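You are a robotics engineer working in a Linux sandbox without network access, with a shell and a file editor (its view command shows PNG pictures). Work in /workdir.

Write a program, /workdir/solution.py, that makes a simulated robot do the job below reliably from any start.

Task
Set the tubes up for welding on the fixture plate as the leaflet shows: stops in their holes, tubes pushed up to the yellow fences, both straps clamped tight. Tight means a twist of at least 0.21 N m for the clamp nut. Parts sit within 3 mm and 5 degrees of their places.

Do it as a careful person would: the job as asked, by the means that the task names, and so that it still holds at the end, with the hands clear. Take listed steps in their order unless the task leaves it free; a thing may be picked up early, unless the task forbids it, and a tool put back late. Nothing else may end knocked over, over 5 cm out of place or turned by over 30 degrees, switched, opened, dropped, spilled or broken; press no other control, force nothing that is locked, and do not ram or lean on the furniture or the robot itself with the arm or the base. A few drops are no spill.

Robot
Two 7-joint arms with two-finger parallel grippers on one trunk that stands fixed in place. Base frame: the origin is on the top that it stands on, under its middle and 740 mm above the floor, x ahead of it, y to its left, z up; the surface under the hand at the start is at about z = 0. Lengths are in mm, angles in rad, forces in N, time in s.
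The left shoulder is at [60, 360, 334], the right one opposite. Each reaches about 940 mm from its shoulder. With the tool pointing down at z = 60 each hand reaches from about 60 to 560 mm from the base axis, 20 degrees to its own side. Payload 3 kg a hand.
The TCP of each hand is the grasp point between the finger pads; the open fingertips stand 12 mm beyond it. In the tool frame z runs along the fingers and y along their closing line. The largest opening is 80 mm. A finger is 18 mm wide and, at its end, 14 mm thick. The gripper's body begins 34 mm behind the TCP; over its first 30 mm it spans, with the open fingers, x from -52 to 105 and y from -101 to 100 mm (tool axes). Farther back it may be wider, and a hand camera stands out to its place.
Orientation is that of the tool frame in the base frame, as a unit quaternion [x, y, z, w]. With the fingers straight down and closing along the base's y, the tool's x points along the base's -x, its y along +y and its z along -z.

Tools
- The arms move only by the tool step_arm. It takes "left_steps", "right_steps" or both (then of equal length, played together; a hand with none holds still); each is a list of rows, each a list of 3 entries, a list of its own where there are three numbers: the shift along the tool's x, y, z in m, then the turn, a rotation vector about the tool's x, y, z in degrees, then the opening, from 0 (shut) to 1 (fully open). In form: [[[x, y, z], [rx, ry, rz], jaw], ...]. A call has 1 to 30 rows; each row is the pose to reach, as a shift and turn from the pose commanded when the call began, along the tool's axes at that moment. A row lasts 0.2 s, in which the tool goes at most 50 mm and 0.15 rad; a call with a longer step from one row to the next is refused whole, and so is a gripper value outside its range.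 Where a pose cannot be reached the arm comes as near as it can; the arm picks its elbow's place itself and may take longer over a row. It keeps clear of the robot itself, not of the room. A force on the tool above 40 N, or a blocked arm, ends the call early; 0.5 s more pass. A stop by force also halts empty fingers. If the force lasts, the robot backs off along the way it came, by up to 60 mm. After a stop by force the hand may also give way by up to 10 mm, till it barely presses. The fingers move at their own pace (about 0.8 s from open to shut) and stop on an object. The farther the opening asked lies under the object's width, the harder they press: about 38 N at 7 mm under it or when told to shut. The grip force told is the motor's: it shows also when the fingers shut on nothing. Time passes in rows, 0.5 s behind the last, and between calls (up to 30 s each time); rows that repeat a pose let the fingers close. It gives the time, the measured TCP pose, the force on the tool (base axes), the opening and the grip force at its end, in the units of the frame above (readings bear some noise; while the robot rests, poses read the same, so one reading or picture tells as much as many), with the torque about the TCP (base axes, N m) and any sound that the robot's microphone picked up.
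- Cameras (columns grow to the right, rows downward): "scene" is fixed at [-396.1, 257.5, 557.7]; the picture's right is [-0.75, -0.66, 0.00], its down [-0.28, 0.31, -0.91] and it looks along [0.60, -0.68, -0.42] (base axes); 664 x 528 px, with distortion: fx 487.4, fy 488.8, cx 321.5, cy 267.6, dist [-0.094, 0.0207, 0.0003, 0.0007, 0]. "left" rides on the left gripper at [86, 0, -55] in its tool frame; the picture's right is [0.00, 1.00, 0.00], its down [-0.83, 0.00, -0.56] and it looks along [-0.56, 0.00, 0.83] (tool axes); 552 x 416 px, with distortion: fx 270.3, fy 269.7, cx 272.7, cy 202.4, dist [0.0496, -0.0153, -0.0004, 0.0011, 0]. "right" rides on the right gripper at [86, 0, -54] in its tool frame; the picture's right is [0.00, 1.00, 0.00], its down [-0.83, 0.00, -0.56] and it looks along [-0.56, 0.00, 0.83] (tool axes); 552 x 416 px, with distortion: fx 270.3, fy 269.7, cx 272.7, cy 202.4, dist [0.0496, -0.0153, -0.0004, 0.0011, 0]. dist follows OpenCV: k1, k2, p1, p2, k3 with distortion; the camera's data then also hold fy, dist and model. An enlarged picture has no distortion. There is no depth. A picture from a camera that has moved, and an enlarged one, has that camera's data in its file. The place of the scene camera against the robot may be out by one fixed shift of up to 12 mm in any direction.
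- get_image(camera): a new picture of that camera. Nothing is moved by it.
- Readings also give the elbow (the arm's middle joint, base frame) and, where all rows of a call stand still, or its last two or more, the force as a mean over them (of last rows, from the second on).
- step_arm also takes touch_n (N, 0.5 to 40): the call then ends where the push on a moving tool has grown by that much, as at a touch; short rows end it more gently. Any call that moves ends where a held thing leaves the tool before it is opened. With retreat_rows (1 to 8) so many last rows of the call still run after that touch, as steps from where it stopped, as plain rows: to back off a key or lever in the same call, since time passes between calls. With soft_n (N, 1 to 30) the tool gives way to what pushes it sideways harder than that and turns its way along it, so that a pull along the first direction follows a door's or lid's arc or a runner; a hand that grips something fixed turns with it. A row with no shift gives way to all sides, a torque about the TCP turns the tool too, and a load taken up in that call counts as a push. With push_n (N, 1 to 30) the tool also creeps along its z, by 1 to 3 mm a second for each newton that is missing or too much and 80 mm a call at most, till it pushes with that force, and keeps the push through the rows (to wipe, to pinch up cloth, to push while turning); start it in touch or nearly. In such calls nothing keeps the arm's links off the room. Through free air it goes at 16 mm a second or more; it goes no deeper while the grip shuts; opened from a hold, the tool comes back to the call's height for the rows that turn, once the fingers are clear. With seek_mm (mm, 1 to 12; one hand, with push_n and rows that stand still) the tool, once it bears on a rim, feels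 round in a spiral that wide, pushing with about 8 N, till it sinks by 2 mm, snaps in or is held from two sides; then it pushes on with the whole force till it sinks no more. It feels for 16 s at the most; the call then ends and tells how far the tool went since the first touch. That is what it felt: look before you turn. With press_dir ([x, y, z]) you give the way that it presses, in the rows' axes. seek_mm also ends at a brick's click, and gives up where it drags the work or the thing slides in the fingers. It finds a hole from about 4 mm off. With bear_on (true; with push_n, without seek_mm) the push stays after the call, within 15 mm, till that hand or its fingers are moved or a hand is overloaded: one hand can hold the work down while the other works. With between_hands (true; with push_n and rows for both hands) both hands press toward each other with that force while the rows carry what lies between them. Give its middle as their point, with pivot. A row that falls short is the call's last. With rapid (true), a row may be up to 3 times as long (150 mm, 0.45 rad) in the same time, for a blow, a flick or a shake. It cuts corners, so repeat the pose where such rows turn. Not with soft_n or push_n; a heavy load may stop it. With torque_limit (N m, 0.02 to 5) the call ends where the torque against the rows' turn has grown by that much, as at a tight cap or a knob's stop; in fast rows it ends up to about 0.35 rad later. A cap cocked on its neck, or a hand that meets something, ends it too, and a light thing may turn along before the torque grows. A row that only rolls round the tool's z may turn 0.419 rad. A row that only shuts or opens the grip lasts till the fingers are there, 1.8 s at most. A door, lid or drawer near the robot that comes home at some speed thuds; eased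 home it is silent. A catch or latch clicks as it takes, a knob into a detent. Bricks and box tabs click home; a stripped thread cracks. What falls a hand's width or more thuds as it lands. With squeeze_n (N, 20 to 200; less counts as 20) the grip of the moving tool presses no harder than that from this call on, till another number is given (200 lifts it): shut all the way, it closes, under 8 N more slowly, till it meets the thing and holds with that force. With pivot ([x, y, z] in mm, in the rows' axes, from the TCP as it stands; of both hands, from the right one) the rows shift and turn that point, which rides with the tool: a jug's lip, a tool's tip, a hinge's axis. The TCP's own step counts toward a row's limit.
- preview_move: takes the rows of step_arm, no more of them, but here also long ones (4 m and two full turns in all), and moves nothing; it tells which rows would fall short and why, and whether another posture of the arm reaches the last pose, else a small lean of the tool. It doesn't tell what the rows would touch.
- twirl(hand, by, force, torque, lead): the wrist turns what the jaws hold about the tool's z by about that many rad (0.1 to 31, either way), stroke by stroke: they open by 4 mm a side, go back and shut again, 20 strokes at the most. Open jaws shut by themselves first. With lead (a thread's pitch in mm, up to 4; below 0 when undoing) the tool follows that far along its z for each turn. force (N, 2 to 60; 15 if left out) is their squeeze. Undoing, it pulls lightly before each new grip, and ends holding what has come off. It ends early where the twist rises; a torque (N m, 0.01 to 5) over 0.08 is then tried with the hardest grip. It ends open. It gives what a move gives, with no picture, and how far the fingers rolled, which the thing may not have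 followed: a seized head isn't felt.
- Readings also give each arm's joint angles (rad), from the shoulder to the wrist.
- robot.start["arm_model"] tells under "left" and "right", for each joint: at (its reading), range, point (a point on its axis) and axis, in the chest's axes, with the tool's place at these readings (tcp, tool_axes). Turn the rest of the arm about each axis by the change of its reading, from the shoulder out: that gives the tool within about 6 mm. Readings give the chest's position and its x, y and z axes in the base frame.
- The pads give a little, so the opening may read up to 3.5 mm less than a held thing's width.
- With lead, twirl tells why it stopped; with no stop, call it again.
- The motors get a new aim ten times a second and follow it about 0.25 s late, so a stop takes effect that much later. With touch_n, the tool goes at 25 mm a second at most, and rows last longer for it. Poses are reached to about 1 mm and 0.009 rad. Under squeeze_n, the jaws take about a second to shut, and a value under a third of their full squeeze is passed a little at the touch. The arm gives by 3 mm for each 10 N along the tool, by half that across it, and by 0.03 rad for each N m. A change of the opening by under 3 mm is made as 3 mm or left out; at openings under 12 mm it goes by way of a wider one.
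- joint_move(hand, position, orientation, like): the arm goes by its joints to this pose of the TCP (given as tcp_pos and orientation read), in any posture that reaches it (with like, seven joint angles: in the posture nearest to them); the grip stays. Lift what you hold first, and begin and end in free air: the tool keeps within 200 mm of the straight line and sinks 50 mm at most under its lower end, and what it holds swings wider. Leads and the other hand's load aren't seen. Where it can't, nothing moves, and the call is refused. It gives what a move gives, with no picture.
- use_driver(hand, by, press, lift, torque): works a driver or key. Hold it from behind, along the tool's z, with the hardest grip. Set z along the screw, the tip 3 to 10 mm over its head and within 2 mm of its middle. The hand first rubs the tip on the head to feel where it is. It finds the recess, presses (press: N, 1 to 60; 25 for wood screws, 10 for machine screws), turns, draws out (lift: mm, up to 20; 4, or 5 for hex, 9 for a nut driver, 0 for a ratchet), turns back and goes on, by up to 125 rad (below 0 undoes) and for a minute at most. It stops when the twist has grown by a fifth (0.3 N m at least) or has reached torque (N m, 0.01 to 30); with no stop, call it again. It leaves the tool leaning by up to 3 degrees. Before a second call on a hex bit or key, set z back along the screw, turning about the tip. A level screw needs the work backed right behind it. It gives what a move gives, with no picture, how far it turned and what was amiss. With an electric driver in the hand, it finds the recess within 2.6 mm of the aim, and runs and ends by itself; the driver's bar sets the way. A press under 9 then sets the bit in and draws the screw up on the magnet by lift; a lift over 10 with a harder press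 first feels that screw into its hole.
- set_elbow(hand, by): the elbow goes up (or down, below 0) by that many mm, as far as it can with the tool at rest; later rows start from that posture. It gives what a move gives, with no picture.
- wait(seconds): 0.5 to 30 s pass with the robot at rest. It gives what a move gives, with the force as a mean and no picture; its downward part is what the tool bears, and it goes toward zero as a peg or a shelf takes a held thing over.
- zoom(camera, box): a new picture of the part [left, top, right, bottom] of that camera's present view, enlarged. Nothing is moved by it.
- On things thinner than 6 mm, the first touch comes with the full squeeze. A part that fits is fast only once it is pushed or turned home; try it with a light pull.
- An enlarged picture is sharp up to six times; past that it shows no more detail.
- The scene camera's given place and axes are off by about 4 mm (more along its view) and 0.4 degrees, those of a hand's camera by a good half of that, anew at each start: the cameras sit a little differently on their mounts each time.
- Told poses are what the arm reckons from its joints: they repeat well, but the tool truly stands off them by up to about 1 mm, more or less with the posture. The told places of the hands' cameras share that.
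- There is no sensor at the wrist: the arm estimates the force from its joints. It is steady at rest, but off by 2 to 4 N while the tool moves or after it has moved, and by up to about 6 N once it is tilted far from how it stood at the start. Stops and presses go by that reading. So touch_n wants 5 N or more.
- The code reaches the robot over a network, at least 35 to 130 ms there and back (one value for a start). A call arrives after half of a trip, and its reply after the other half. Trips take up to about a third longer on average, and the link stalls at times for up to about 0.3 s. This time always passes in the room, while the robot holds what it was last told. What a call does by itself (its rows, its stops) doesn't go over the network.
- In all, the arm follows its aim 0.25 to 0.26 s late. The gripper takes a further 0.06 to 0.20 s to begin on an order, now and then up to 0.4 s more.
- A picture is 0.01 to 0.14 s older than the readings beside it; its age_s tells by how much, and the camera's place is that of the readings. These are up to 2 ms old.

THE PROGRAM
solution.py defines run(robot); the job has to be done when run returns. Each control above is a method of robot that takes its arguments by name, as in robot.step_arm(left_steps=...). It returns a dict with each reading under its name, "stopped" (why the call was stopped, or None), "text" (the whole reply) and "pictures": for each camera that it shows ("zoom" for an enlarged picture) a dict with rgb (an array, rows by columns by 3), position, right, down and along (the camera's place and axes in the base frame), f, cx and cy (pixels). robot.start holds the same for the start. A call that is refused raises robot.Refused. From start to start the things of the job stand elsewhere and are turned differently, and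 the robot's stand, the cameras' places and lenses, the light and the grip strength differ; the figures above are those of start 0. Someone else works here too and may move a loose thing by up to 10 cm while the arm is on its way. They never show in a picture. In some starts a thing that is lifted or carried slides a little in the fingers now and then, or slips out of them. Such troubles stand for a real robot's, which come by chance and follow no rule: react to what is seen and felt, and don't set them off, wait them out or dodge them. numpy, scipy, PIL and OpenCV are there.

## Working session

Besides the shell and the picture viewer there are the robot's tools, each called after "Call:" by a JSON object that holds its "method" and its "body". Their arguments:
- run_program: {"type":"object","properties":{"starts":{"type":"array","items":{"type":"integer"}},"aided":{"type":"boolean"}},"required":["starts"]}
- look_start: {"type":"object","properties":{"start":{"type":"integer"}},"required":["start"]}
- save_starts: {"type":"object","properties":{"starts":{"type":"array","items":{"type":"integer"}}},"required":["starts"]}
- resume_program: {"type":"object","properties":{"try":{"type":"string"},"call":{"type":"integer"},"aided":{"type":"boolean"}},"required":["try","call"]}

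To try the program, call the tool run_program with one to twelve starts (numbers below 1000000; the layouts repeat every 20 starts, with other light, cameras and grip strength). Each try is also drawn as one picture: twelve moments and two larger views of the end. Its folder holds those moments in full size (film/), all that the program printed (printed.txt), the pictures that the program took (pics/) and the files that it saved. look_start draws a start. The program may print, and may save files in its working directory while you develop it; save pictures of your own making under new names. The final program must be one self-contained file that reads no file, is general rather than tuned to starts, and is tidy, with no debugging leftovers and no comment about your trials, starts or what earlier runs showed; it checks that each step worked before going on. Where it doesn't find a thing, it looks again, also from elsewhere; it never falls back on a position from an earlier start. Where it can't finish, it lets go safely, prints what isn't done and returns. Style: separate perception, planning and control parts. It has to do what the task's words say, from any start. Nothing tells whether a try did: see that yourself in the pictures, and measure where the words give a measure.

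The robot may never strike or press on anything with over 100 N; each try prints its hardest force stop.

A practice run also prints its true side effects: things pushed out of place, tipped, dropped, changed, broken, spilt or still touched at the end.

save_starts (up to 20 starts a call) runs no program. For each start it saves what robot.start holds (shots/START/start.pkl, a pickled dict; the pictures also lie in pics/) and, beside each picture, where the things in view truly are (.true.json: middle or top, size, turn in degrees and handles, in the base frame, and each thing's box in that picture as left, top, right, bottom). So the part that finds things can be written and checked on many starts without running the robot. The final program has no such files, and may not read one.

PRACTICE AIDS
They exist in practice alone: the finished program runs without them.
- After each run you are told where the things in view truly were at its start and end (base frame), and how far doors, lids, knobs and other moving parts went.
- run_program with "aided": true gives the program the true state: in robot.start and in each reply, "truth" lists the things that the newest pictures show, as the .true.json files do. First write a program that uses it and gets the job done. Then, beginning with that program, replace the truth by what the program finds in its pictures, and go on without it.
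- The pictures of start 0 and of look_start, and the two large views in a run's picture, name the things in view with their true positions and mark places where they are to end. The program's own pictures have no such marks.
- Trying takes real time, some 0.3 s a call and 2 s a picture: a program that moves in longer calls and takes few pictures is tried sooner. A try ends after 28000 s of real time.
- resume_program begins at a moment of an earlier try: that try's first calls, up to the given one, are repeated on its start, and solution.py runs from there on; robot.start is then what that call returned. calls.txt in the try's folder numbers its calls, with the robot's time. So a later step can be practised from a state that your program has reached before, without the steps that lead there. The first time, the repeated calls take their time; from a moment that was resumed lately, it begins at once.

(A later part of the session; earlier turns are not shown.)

View /workdir/v/t1.png

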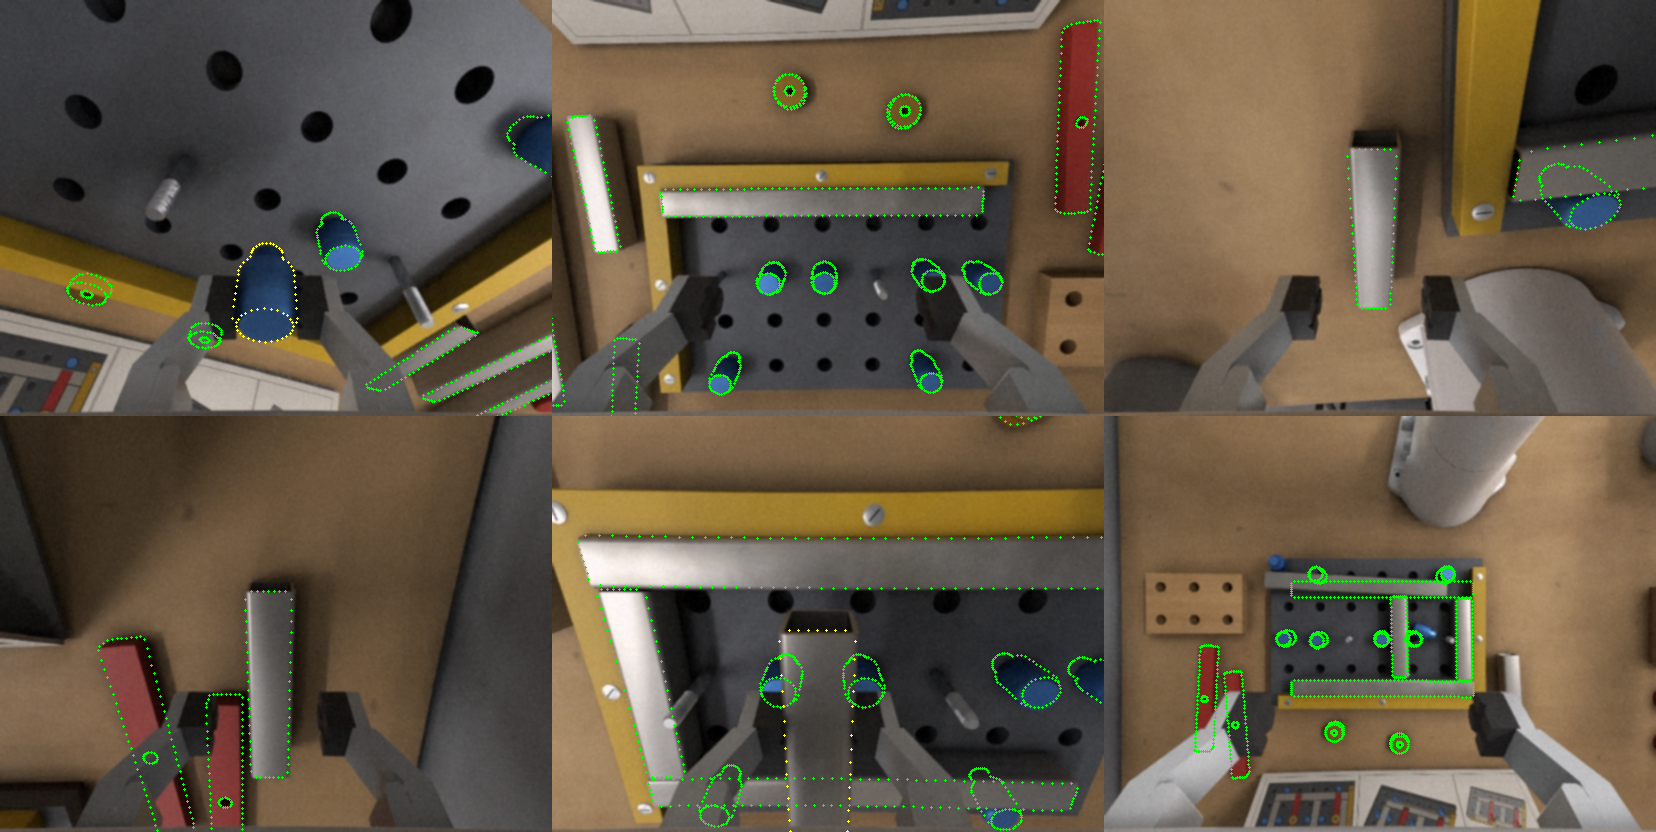

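View /workdir/v/t.png

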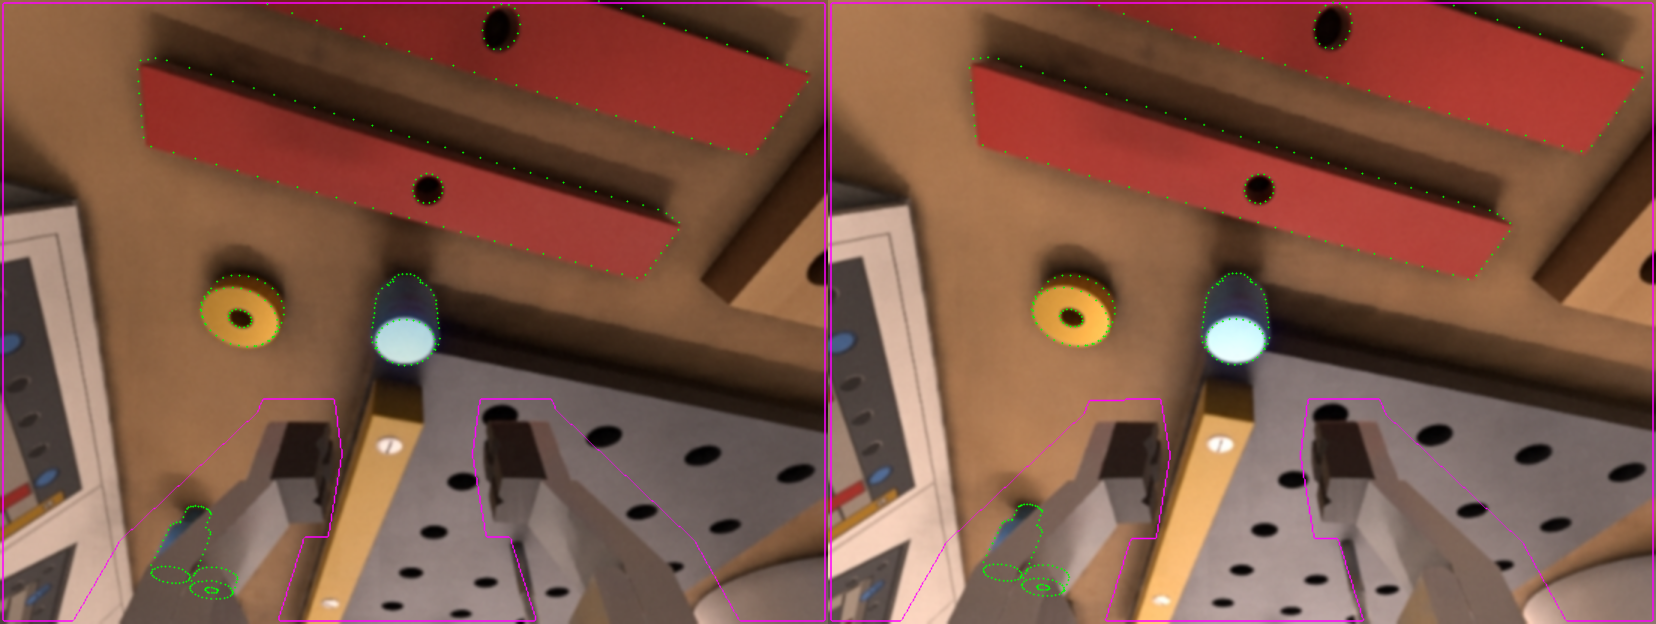

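```bash
cd /workdir && wc -l src/*.py && ls
```

```text
   16 src/00_head.py
  129 src/10_geometry.py
  158 src/20_things.py
  305 src/30_views.py
  363 src/35_survey.py
  144 src/40_arm_model.py
  163 src/45_paths.py
  354 src/50_handling.py
   86 src/60_control.py
  104 src/62_hand.py
  127 src/70_lookout.py
  237 src/80_job.py
 2186 total
__pycache__
build.sh
core.py
data
data2
exp
kin1.py
lib0.py
mont.py
pics
runs
shots
solution.py
src
start0
tools
v
```

```bash
cd /workdir && cat src/00_head.py src/10_geometry.py src/20_things.py src/30_views.py
```

```text
"""Sets an end panel up for tack welding on the fixture plate, as the leaflet shows.

Parts: geometry, perception, planning, control and the job itself.
Lengths are in mm, angles in rad and forces in N unless a name says otherwise.
"""
import itertools
import re
from dataclasses import dataclass, field, replace
from functools import lru_cache

import cv2
import numpy as np
from scipy.optimize import least_squares
from scipy.sparse.csgraph import dijkstra
from scipy.spatial.transform import Rotation


# ======================================================================================
# Geometry
# ======================================================================================

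UP = np.array([0.0, 0.0, 1.0])


class Trouble(Exception):
    """A step did not work out; the caller may try it another way."""


class Misfit(Trouble):
    """A plan does not fit, though all things are where they are known to be."""


def unit(v):
    v = np.asarray(v, float)
    return v / np.linalg.norm(v, axis=-1, keepdims=True)


def turn_about(axis, angle):
    """Rotation matrices about coordinate axis 0, 1 or 2; angle may be an array."""
    angle = np.asarray(angle, float)
    i, j = (axis + 1) % 3, (axis + 2) % 3
    m = np.zeros(angle.shape + (3, 3))
    m[..., axis, axis] = 1.0
    m[..., i, i] = m[..., j, j] = np.cos(angle)
    m[..., j, i] = np.sin(angle)
    m[..., i, j] = -m[..., j, i]
    return m


def rot_y(angle):
    return turn_about(1, angle)


def rot_z(angle):
    return turn_about(2, angle)


def wrap(angle, period=2 * np.pi):
    return (angle + period / 2) % period - period / 2


class Pose:
    """A rigid placement: rotation matrix R and position p."""

    def __init__(self, p=(0.0, 0.0, 0.0), R=None):
        self.p = np.array(p, float)
        self.R = np.eye(3) if R is None else np.array(R, float)

    def __matmul__(self, other):
        return Pose(self.p + self.R @ other.p, self.R @ other.R)

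    def __call__(self, points):
        return np.asarray(points, float) @ self.R.T + self.p

    def inverse(self):
        return Pose(-self.R.T @ self.p, self.R.T)

    def shifted(self, shift):
        return Pose(self.p + shift, self.R)

    def nudged(self, twist):
        """Moved by a shift and a rotation vector, both along its own axes."""
        return self @ Pose(twist[:3], Rotation.from_rotvec(twist[3:]).as_matrix())

    def twist_to(self, other):
        step = self.inverse() @ other
        return np.r_[step.p, Rotation.from_matrix(step.R).as_rotvec()]

    @property
    def yaw(self):
        return float(np.arctan2(self.R[1, 0], self.R[0, 0]))


def tool_axes(yaw, pitch=0.0):
    """Fingers down. The hand camera faces along yaw; a positive pitch lifts its side."""
    return rot_z(yaw) @ np.diag([-1.0, 1.0, -1.0]) @ rot_y(pitch)


@dataclass(eq=False)
class Solid:
    """A box whose upright edges are rounded; fully rounded, it is a cylinder."""
    pose: Pose
    half: tuple
    rounding: float = 0.0

    def distance(self, points):
        d = np.abs((points - self.pose.p) @ self.pose.R) - self.half
        a, b = d[..., 0] + self.rounding, d[..., 1] + self.rounding
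        flat = (np.hypot(np.maximum(a, 0), np.maximum(b, 0))
                + np.minimum(np.maximum(a, b), 0) - self.rounding)
        return (np.hypot(np.maximum(flat, 0), np.maximum(d[..., 2], 0))
                + np.minimum(np.maximum(flat, d[..., 2]), 0))

    def bounds(self):
        reach = np.abs(self.pose.R) @ self.half
        return self.pose.p - reach, self.pose.p + reach


def block(x, y, z, frame=None):
    """The solid between the given limits along the axes of a frame."""
    limits = np.array([x, y, z], float)
    return Solid((frame or Pose()) @ Pose(limits.mean(1)), tuple(np.ptp(limits, axis=1) / 2))


def post(x, y, radius, z, frame=None):
    centre = Pose((x, y, (z[0] + z[1]) / 2))
    return Solid((frame or Pose()) @ centre, (radius, radius, (z[1] - z[0]) / 2), radius)


def box_surface(x, y, z, spacing):
    """Points on the faces of a box."""
    lines = [np.linspace(a, b, int(np.ceil(abs(b - a) / spacing)) + 1) for a, b in (x, y, z)]
    points = np.stack(np.meshgrid(*lines, indexing="ij"), -1).reshape(-1, 3)
    on_face = (points == points.min(0)) | (points == points.max(0))
    return points[on_face.any(1)]


def beads(start, end, radius, count):
    """A row of balls as rows of x, y, z, radius."""
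    return np.c_[np.linspace(start, end, count), np.full(count, radius)]


def as_balls(points, radius=0.0):
    return np.c_[points, np.full(len(points), radius)]



# ======================================================================================
# The things of the job, and the set-up that the leaflet shows
# ======================================================================================

@dataclass(frozen=True)
class Kind:
    """A sort of part. Its frame is in the middle of its body, x along a bar, z up."""
    name: str
    size: tuple
    colour: str
    count: int
    is_round: bool = False
    bore: float = 0.0

    @property
    def width(self):
        return self.size[1]

    @property
    def half(self):
        return np.array(self.size) / 2

    @property
    def turns(self):
        """Turns about its z that leave it looking the same."""
        return [Pose(R=r) for r in rot_z(np.arange(0, 6.28, np.pi / (12 if self.is_round else 1)))]


STOP = Kind("stop", (24, 24, 23), "blue", 6, is_round=True)
LONG_TUBE = Kind("long tube", (275, 25, 25), "steel", 2)
SHORT_TUBE = Kind("short tube", (124, 25, 25), "steel", 3)
STRAP = Kind("strap", (170, 22, 12), "red", 2, bore=9.5)
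NUT = Kind("nut", (30, 30, 12), "brass", 2, is_round=True, bore=8.6)
KINDS = (STOP, LONG_TUBE, SHORT_TUBE, STRAP, NUT)
PIN_RADIUS, PIN_LENGTH = 7.7, 11.5
STOP_PROFILES = ([(11.7, -11.5), (11.7, 8.5), (10, 11.5)], [(7.3, -23), (7.3, -11.5)])
NUT_PROFILE = [(14.8, -2), (14.8, 5.3), (14.2, 6)]       # of its knurled disc, above a hub

# The plate's frame is on its top, in the hole next to the corner of the fences.
PLATE_HEIGHT = 20.0
HOLE_PITCH = 50.0
FENCE = 38.0
STUDS = [(-50.0, 0.0), (-50.0, -150.0)]
STUD_HEIGHT = 48.0
HOLES = np.array([(x, y, 0.0) for x in -HOLE_PITCH * np.arange(4)
                  for y in -HOLE_PITCH * np.arange(6) if (x, y) not in STUDS])
ACROSS = rot_z(np.pi / 2)
STOP_SEATS = [Pose((x, y, 11.5)) for x, y in
              ((-150, 0), (-150, -200), (-50, -50), (-50, -100), (-50, -200), (-50, -250))]
FAR_TUBE_SEAT = Pose((25.5, -99.5, 12.5), ACROSS)
NEAR_TUBE_SEAT = Pose((-123.5, -99.5, 12.5), ACROSS)
SHORT_TUBE_SEATS = [Pose((-49, y, 12.5)) for y in (25.5, -75, -225)]
STRAP_SEATS = [Pose((x, y, 31)) for x, y in STUDS]
NUT_SEATS = [Pose((x, y, 43)) for x, y in STUDS]

LEAFLET_WIDTH, LEAFLET_LENGTH, LEAFLET_DEPTH, LEAFLET_LEAN = 420.0, 306.0, 193.0, np.radians(30)
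BLOCK_HALF, BLOCK_HEIGHT = (48.0, 75.0), 18.0


@dataclass(eq=False)
class Part:
    kind: Kind
    pose: Pose
    seat: Pose = None        # its place on the fixture, once it is there

    def __str__(self):
        return f"the {self.kind.name} at ({self.pose.p[0]:.0f}, {self.pose.p[1]:.0f})"

    @property
    def is_upright(self):
        return self.pose.R[2, 2] > 0.9

    @property
    def solids(self):
        half = self.kind.half
        body = Solid(self.pose, tuple(half), half[0] if self.kind.is_round else 0.0)
        if self.kind is not STOP:
            return [body]
        return [body, post(0, 0, PIN_RADIUS, (-half[2] - PIN_LENGTH, -half[2]), self.pose)]

    @property
    def balls(self):
        """Its shape as balls, for checks against solids."""
        x, y, z = self.kind.half
        if self.kind.is_round:
            local = beads((0, 0, 0), (0, 0, -z if self.kind is STOP else 0), x + 1, 2)
        else:
            local = as_balls(box_surface((-x, x), (-y, y), (-z, z), 13))
        return np.c_[self.pose(local[:, :3]), local[:, 3]]


def resting_height(kind):
    """Of a part's middle above what it stands on."""
    return kind.half[2] + (PIN_LENGTH if kind is STOP else 0)


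def lying_axes(heading):
    """A stop on its side, its top end toward the heading."""
    return rot_z(heading) @ rot_y(np.pi / 2)


def fixture_solids(plate):
    outer = FENCE + 20
    return ([block((-178, 60), (-278, 60), (-PLATE_HEIGHT, 0), plate),
             block((FENCE, outer), (-260, outer), (0, 20), plate),
             block((-159, outer), (FENCE, outer), (0, 20), plate)]
            + [post(x, y, 4, (0, STUD_HEIGHT), plate) for x, y in STUDS]
            + [post(x, y, 6, (20, 21.5), plate) for x, y in
               ((48, 48), (48, -100), (48, -250), (-50, 48), (-150, 48))])


def leaflet_solids(foot, width=LEAFLET_WIDTH):
    """The leaning sheet and its stand; foot is the middle of its lower edge, x into it."""
    across = (-width / 2, width / 2)
    return [block((0, 130), across, (0, LEAFLET_LENGTH), foot @ Pose(R=rot_y(LEAFLET_LEAN))),
            block((0, LEAFLET_DEPTH), across, (0, 4), foot)]


def block_solid(middle):
    return block((-BLOCK_HALF[0], BLOCK_HALF[0]), (-BLOCK_HALF[1], BLOCK_HALF[1]),
                 (0, BLOCK_HEIGHT), middle)


ROBOT_BASES = [s for y in (-360, 360) for s in (
    post(60, y, 76, (0, 330)), block((-100, 65), (y - 98, y + 98), (0, 140)))] + [
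    post(0, 0, 45, (0, 1500)), block((-60, 60), (-100, 100), (0, 100))]
TABLE = block((-2000, 2000), (-2000, 2000), (-100, 0))


@dataclass
class Scene:
    """What is known of the bench."""
    plate: Pose = None
    furniture: list = field(default_factory=list)
    clutter: list = field(default_factory=list)
    parts: list = field(default_factory=list)
    bench: tuple = None      # least and greatest x and y of the bench top
    bare: np.ndarray = None  # points of it round which nothing lies

    @property
    def floor(self):
        """The level of the bench top, as the hand camera has it."""
        return self.plate.p[2] - PLATE_HEIGHT

    def solids(self, without=None):
        return ([TABLE] + self.furniture + self.clutter
                + [s for part in self.parts if part is not without for s in part.solids])

    def loose(self, kind=None):
        return [part for part in self.parts if kind in (None, part.kind) and part.seat is None]

    def without(self, parts):
        return replace(self, parts=[part for part in self.parts if part not in parts])

    def seated(self, seat):
        return next((part for part in self.parts if part.seat is seat), None)


# ======================================================================================
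# Perception: pictures and the outlines in them
# ======================================================================================

TUBE_CORNER = 0.6        # by which the rounding takes a tube's bright top in
SOFT_OUTLINE = 0.7       # over which the sheen on a stop blurs its outline
FINGER_HULLS = [box_surface((-11, 11), (-1.5, 16), (-8, 14), 30),
                np.vstack([box_surface((-11, 11), (4, 16), (-6, 10), 30),
                           box_surface((-13, 13), (8, 30), (-36, -20), 30)])]


def log_chroma(rgb):
    level = np.log(rgb + 4.0)
    return np.stack([level[..., 0] - level[..., 1], level[..., 2] - level[..., 1]], -1)


def wood_chroma(picture):
    """The bench's colour under the present light, against which other colours are told."""
    chroma = log_chroma(cv2.GaussianBlur(picture["rgb"].astype(np.float32), (0, 0), 1.5))
    chroma = chroma.reshape(-1, 2)
    warmth = chroma[:, 0] - chroma[:, 1]
    middle = np.median(chroma[warmth > np.percentile(warmth, 70)], 0)
    for _ in range(5):
        middle = np.median(chroma[np.linalg.norm(chroma - middle, axis=1) < 0.12], 0)
    return middle


def ramp(value, low, high):
    return np.clip((value - low) / (high - low), 0, 1).astype(np.float32)


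class View:
    """A picture of the hand camera, with the camera's pose and maps of its colours."""

    def __init__(self, picture, tool, opening, wood, mount):
        axes = np.c_[picture["right"], picture["down"], picture["along"]]
        self.told = Pose(picture["position"], Rotation.from_matrix(axes).as_matrix())
        self.tool, self.camera = tool, self.told.nudged(mount)
        self.focal = np.array([picture["f"], picture.get("fy", picture["f"])])
        self.centre = np.array([picture["cx"], picture["cy"]])
        self.distortion = np.array(picture.get("dist", np.zeros(5)), float)
        self.rgb = cv2.GaussianBlur(picture["rgb"].astype(np.float32), (0, 0), 0.8)
        self.light = cv2.GaussianBlur((picture["rgb"] / np.float32(255)) ** 2.2, (0, 0), 0.8)
        self.chroma = (log_chroma(self.rgb) - wood).astype(np.float32)
        red, blue = np.moveaxis(self.chroma, -1, 0)
        self.colours = {
            "blue": ramp(blue - red, 0.75, 1.05),
            "red": ramp(red, 0.3, 0.5),
            "brass": ramp(-blue, 0.14, 0.28) * ramp(-abs(red), -0.35, -0.25),
            "steel": ramp(blue - red, 0.2, 0.34) * ramp(red - blue, -0.9, -0.7),
            "wood": ramp(-abs(blue + 0.03), -0.2, -0.13) * ramp(-abs(red), -0.16, -0.09)}
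        self.open = self.beside_fingers(opening)

    def beside_fingers(self, opening):
        mask = np.zeros(self.rgb.shape[:2], np.uint8)
        mask[2:-2, 2:-2] = 1
        for hull, side in itertools.product(FINGER_HULLS, (1, -1)):
            corners = self.project(self.tool((hull + (0, opening / 2, 0)) * (1, side, 1)))
            cv2.fillConvexPoly(mask, cv2.convexHull(corners.round().astype(np.int32)), 0)
        return mask.astype(np.float32)

    @property
    def eye(self):
        return self.camera.p

    def project(self, points):
        local = (points - self.eye) @ self.camera.R
        xy = local[..., :2] / np.maximum(local[..., 2:], 0.05 * np.abs(local).sum(-1)[..., None])
        x, y = np.moveaxis(np.clip(xy, -1.3, 1.3), -1, 0)
        k1, k2, p1, p2, _ = self.distortion
        r2 = x * x + y * y
        bend = np.stack([2 * p1 * x * y + p2 * (r2 + 2 * x * x),
                         2 * p2 * x * y + p1 * (r2 + 2 * y * y)], -1)
        return (xy * (1 + k1 * r2 + k2 * r2 * r2)[..., None] + bend) * self.focal + self.centre

    def rays(self, pixels):
        """Directions through the pixels, in the camera's own axes."""
        xy = ((np.asarray(pixels, float) - self.centre) / self.focal).reshape(-1, 1, 2)
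        xy = cv2.undistortPoints(xy, np.eye(3), self.distortion).reshape(-1, 2)
        return np.c_[xy, np.ones(len(xy))]

    def sample(self, points, *images):
        """The images' values at a two-dimensional array of points; zero outside the picture."""
        pixels = self.project(points).astype(np.float32)
        return [cv2.remap(image, pixels, None, cv2.INTER_LINEAR) for image in images]

    def pixel_size(self, points):
        return np.linalg.norm(points - self.eye, axis=-1) / self.focal[0]

    def sees(self, points, solids):
        """Which points are in the picture, with neither fingers nor solids before them."""
        seen = self.sample(points[None], self.open)[0][0] > 0.99
        back = self.eye - points[seen]
        seen[seen] = free_run(points[seen], unit(back), solids) > np.linalg.norm(back, axis=1)
        return seen

    def clear_of(self, solids, floor=0.0):
        """The mask of the picture where it looks past fingers and solids down to a level."""
        rows, columns = self.open.shape
        pixels = np.stack(np.meshgrid(np.arange(1.5, columns, 4), np.arange(1.5, rows, 4)), -1)
        ways = unit(self.rays(pixels.reshape(-1, 2))) @ self.camera.R.T
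        run = np.minimum(free_run(self.eye[None], ways, solids), 5000)
        clear = (self.eye[2] + run * ways[:, 2] < floor + 0.5).reshape(pixels.shape[:2])
        clear = cv2.resize(clear.astype(np.float32), (columns, rows))
        return cv2.erode((clear > 0.9) * self.open, np.ones((3, 3)))


def on_level(camera, rays, z):
    """Where the rays of a camera meet the level z."""
    rays = rays @ camera.R.T
    return camera.p + rays * ((z - camera.p[2]) / rays[:, 2:])


def free_run(starts, directions, solids):
    """How far each ray runs before it meets one of the solids."""
    run = np.full(len(directions), np.inf)
    for solid in solids:
        half = np.array(solid.half)
        start, way = (starts - solid.pose.p) @ solid.pose.R, directions @ solid.pose.R + 1e-9
        a, b = (-half - start) / way, (half - start) / way
        enter, leave = np.maximum(np.minimum(a, b).max(1), 0.5), np.maximum(a, b).min(1)
        if solid.rounding:
            flat = (way[:, :2] ** 2).sum(1)
            nearest = np.clip(-(start[:, :2] * way[:, :2]).sum(1) / flat, enter, leave)
            miss = np.linalg.norm(start[:, :2] + nearest[:, None] * way[:, :2], axis=1)
            leave = np.where(miss < half[0], leave, -1)
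        run = np.where(enter < leave, np.minimum(run, enter), run)
    return run


@dataclass
class Edges:
    """Points on edges, with the direction across each edge as the eye sees it."""
    points: np.ndarray
    across: np.ndarray       # away from the thing
    outer: np.ndarray        # whether the background lies beyond the edge

    def __getitem__(self, chosen):
        return Edges(self.points[chosen], self.across[chosen], self.outer[chosen])

    @staticmethod
    def joined(pieces):
        return Edges(*(np.concatenate([getattr(piece, name) for piece in pieces])
                       for name in ("points", "across", "outer")))


def edge_piece(frame, eye, points, along, away, outer):
    """Edge points given in a frame, from the direction along the edge and one away from it."""
    across = unit(np.cross(along, points - frame.inverse()(eye)))
    across = across * np.sign((across * away).sum(-1, keepdims=True) + 1e-9)
    return Edges(frame(points), across @ frame.R.T, np.broadcast_to(outer, len(points)))


def circle(count):
    angles = np.arange(count) * 2 * np.pi / count
    return np.c_[np.cos(angles), np.sin(angles), np.zeros(count)]


def turned_edges(frame, eye, profile):
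    """The outline of a convex turned shape and the rim of its top; profile lists (r, z) upward."""
    local, radial, pieces = frame.inverse()(eye), circle(28), []
    slopes = [(0, -1)] + [(b[1] - a[1], a[0] - b[0]) for a, b in zip(profile, profile[1:])] + [(0, 1)]
    normals = [unit(r * radial + z * UP) for r, z in slopes]
    for k, (radius, z) in enumerate(profile):
        points = radius * radial + z * UP
        below, above = (((local - points) * n).sum(1) > 0 for n in normals[k:k + 2])
        outer = below != above
        away = np.where(outer[:, None], normals[k] + normals[k + 1], radial)
        piece = edge_piece(frame, eye, points, np.cross(UP, radial), away, outer)
        pieces.append(piece[outer | (above & (k == len(profile) - 1))])
    (radius, low), (_, high) = profile[:2]
    if np.hypot(*local[:2]) > radius:
        spread = np.arccos(radius / np.hypot(*local[:2]))
        for angle in np.arctan2(local[1], local[0]) + np.array([spread, -spread]):
            away = rot_z(angle)[:, 0]
            line = radius * away + np.outer(np.arange(low + 1.5, high - 1, 3), UP)
            pieces.append(edge_piece(frame, eye, line, UP, away, True))
    return Edges.joined(pieces)


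def bar_edges(solid, eye):
    """The outline of a box."""
    half, local, axes, pieces = np.array(solid.half), solid.pose.inverse()(eye), np.eye(3), []
    for k, a, b in itertools.product(range(3), (1, -1), (1, -1)):
        i, j = (k + 1) % 3, (k + 2) % 3
        if (a * local[i] > half[i]) != (b * local[j] > half[j]):
            away = a * axes[i] + b * axes[j]
            spots = np.linspace(-1, 1, (int(half[0] / 3), 7, 3)[k]) * (half[k] - 2)
            pieces.append(edge_piece(solid.pose, eye, away * half + np.outer(spots, axes[k]),
                                     axes[k], away, True))
    return Edges.joined(pieces)


def top_edges(solid, eye):
    """The edges of a tube's top; its sides mirror the bench and cannot be told from it."""
    (length, width, height), (x, y, _), pieces = solid.half, np.eye(3), []
    for side in (1, -1):
        line = np.outer(np.linspace(4 - length, length - 4, int(length / 3)), x)
        corner = (0, side * (width - TUBE_CORNER), height - TUBE_CORNER)
        pieces.append(edge_piece(solid.pose, eye, line + corner, x, side * y, True))
        line = np.outer(np.linspace(4 - width, width - 4, 7), y)
        pieces.append(edge_piece(solid.pose, eye, line + (side * length, 0, height), y, side * x,
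                                 side * solid.pose.inverse()(eye)[0] < length))
    return Edges.joined(pieces)


def bore_edges(frame, eye, radius, count=16):
    """The rim of a hole round the frame's origin."""
    radial = circle(count)
    return edge_piece(frame, eye, radius * radial, np.cross(UP, radial), -radial, False)


def part_edges(part, eye):
    kind, solids = part.kind, part.solids
    if kind is STOP:
        pieces = []
        for profile, other in zip(STOP_PROFILES, solids[::-1]):
            piece = turned_edges(part.pose, eye, profile)
            beyond = piece.points + 1.5 * piece.across
            way = unit(eye - beyond)
            hidden = np.isfinite(free_run(beyond - 60 * way, way, [other]))
            pieces.append(piece[~hidden | (~piece.outer & (other is solids[1]))])
    elif kind is NUT:
        pieces = [turned_edges(part.pose, eye, NUT_PROFILE)]
    else:
        pieces = [(bar_edges if kind is STRAP else top_edges)(solids[0], eye)]
    if kind.bore:
        pieces.append(bore_edges(part.pose @ Pose(kind.half[2] * UP), eye, kind.bore / 2))
    return Edges.joined(pieces)


def find_edges(view, edges, colour, reach):
    """How far across from each expected edge the picture has one, and whether it has one."""
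    pixel = np.maximum(view.pixel_size(edges.points), SOFT_OUTLINE * (colour == "blue"))
    count = int(np.clip(2 * reach / np.median(pixel), 5, 60))
    steps = np.arange(-count - 4, count + 5) / 2
    line = edges.points[:, None] + (pixel[:, None] * steps)[..., None] * edges.across[:, None]
    light, chroma, inside, free = view.sample(line, view.light, view.chroma,
                                              view.colours[colour or "steel"], view.open)
    slope = np.linalg.norm(light[:, 5:-3] - light[:, 3:-5], axis=-1)
    contrast = slope / (light[:, 4:-4].mean(-1) + 0.02)
    fitting = (free[:, :-8] > 0.99) & (free[:, 8:] > 0.99)
    if colour:
        ends = 1 - (0.6 if colour == "steel" else 0.9) * inside[:, 8:] * edges.outer[:, None]
        fitting = fitting * inside[:, :-8] * ends
    if colour not in (None, "steel"):
        change = np.linalg.norm(chroma[:, 5:-3] - chroma[:, 3:-5], axis=-1)[edges.outer]
        slope[edges.outer], contrast[edges.outer] = change, 2 * change
    peak = np.zeros(slope.shape, bool)
    peak[:, 1:-1] = (slope[:, 1:-1] >= slope[:, :-2]) & (slope[:, 1:-1] >= slope[:, 2:])
    strength = np.minimum(contrast, 0.7) * fitting * peak
    best = (strength * np.exp(-(steps[4:-4] * 2 / count) ** 2)).argmax(1).clip(1, 2 * count - 1)
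    rows = np.arange(len(best))
    before, at, after = (slope[rows, best + d] for d in (-1, 0, 1))
    between_samples = np.clip((before - after) / (2 * (before - 2 * at + after) - 1e-9), -0.5, 0.5)
    return (best - count + between_samples) / 2 * pixel, strength[rows, best] > 0.055


@dataclass
class Fit:
    part: Part
    match: float             # the share of the outline in view that the pictures bear out
    seen: float              # the share of the outline that is in view, in the best picture
    spread: np.ndarray       # standard deviations of its shifts and turns


def fit_part(part, views, solids, freedom, reach, axes=None):
    """Moves a part till its outline matches the views.

    freedom holds standard deviations for shifts and turns along the axes given.
    """
    axes, freedom = np.eye(3) if axes is None else axes, np.array(freedom, float)
    pose, moved = part.pose, np.zeros(6)
    solids = [s for s in solids if s.distance(pose.p) < 350]
    for share in (1, 1, 0.6, 0.35, 0.2, 0):
        rows, gaps, found, sizes, outer, seen = [], [], [], [], [], 0.0
        for view in views:
            edges = part_edges(Part(part.kind, pose), view.eye)
            pixel = view.pixel_size(edges.points)[:, None]
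            visible = view.sees(edges.points + 2 * pixel * edges.across + 0.5 * UP, solids)
            visible &= view.sees(edges.points - 2 * pixel * edges.across, [])
            seen = max(seen, visible[edges.outer].mean())
            if visible.sum() >= 4:
                edges = edges[visible]
                gap, is_there = find_edges(view, edges, part.kind.colour, reach * share)
                rows.append(np.c_[edges.across @ axes,
                                  np.cross(edges.points - pose.p, edges.across) @ axes])
                gaps, found = gaps + [gap], found + [is_there]
                sizes, outer = sizes + [pixel[visible, 0]], outer + [edges.outer]
        if not rows:
            return Fit(part, 0.0, seen, freedom)
        rows, gaps, found, sizes, outer = map(np.concatenate, (rows, gaps, found, sizes, outer))
        noise, step = 0.25 + 0.6 * sizes, np.zeros(6)
        for width in (noise + reach * share, noise + 0.4 * reach * share, noise + 0.2 * reach * share):
            weight = found / noise ** 2 / (1 + ((gaps - rows @ step) / width) ** 2) ** 2 / 4
            stiffness = rows.T @ (weight[:, None] * rows) + np.diag(1 / freedom ** 2)
            step = np.linalg.solve(stiffness, rows.T @ (weight * gaps) - moved / freedom ** 2)
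        moved += step
        pose = Pose(pose.p + axes @ step[:3],
                    Rotation.from_rotvec(axes @ step[3:]).as_matrix() @ pose.R)
    close = found & (np.abs(gaps - rows @ step) < np.maximum(2.2 * noise, 1.1))
    return Fit(Part(part.kind, pose, part.seat), close[outer].mean() if outer.any() else 0.0, seen,
               np.sqrt(np.diag(np.linalg.inv(stiffness))))
```

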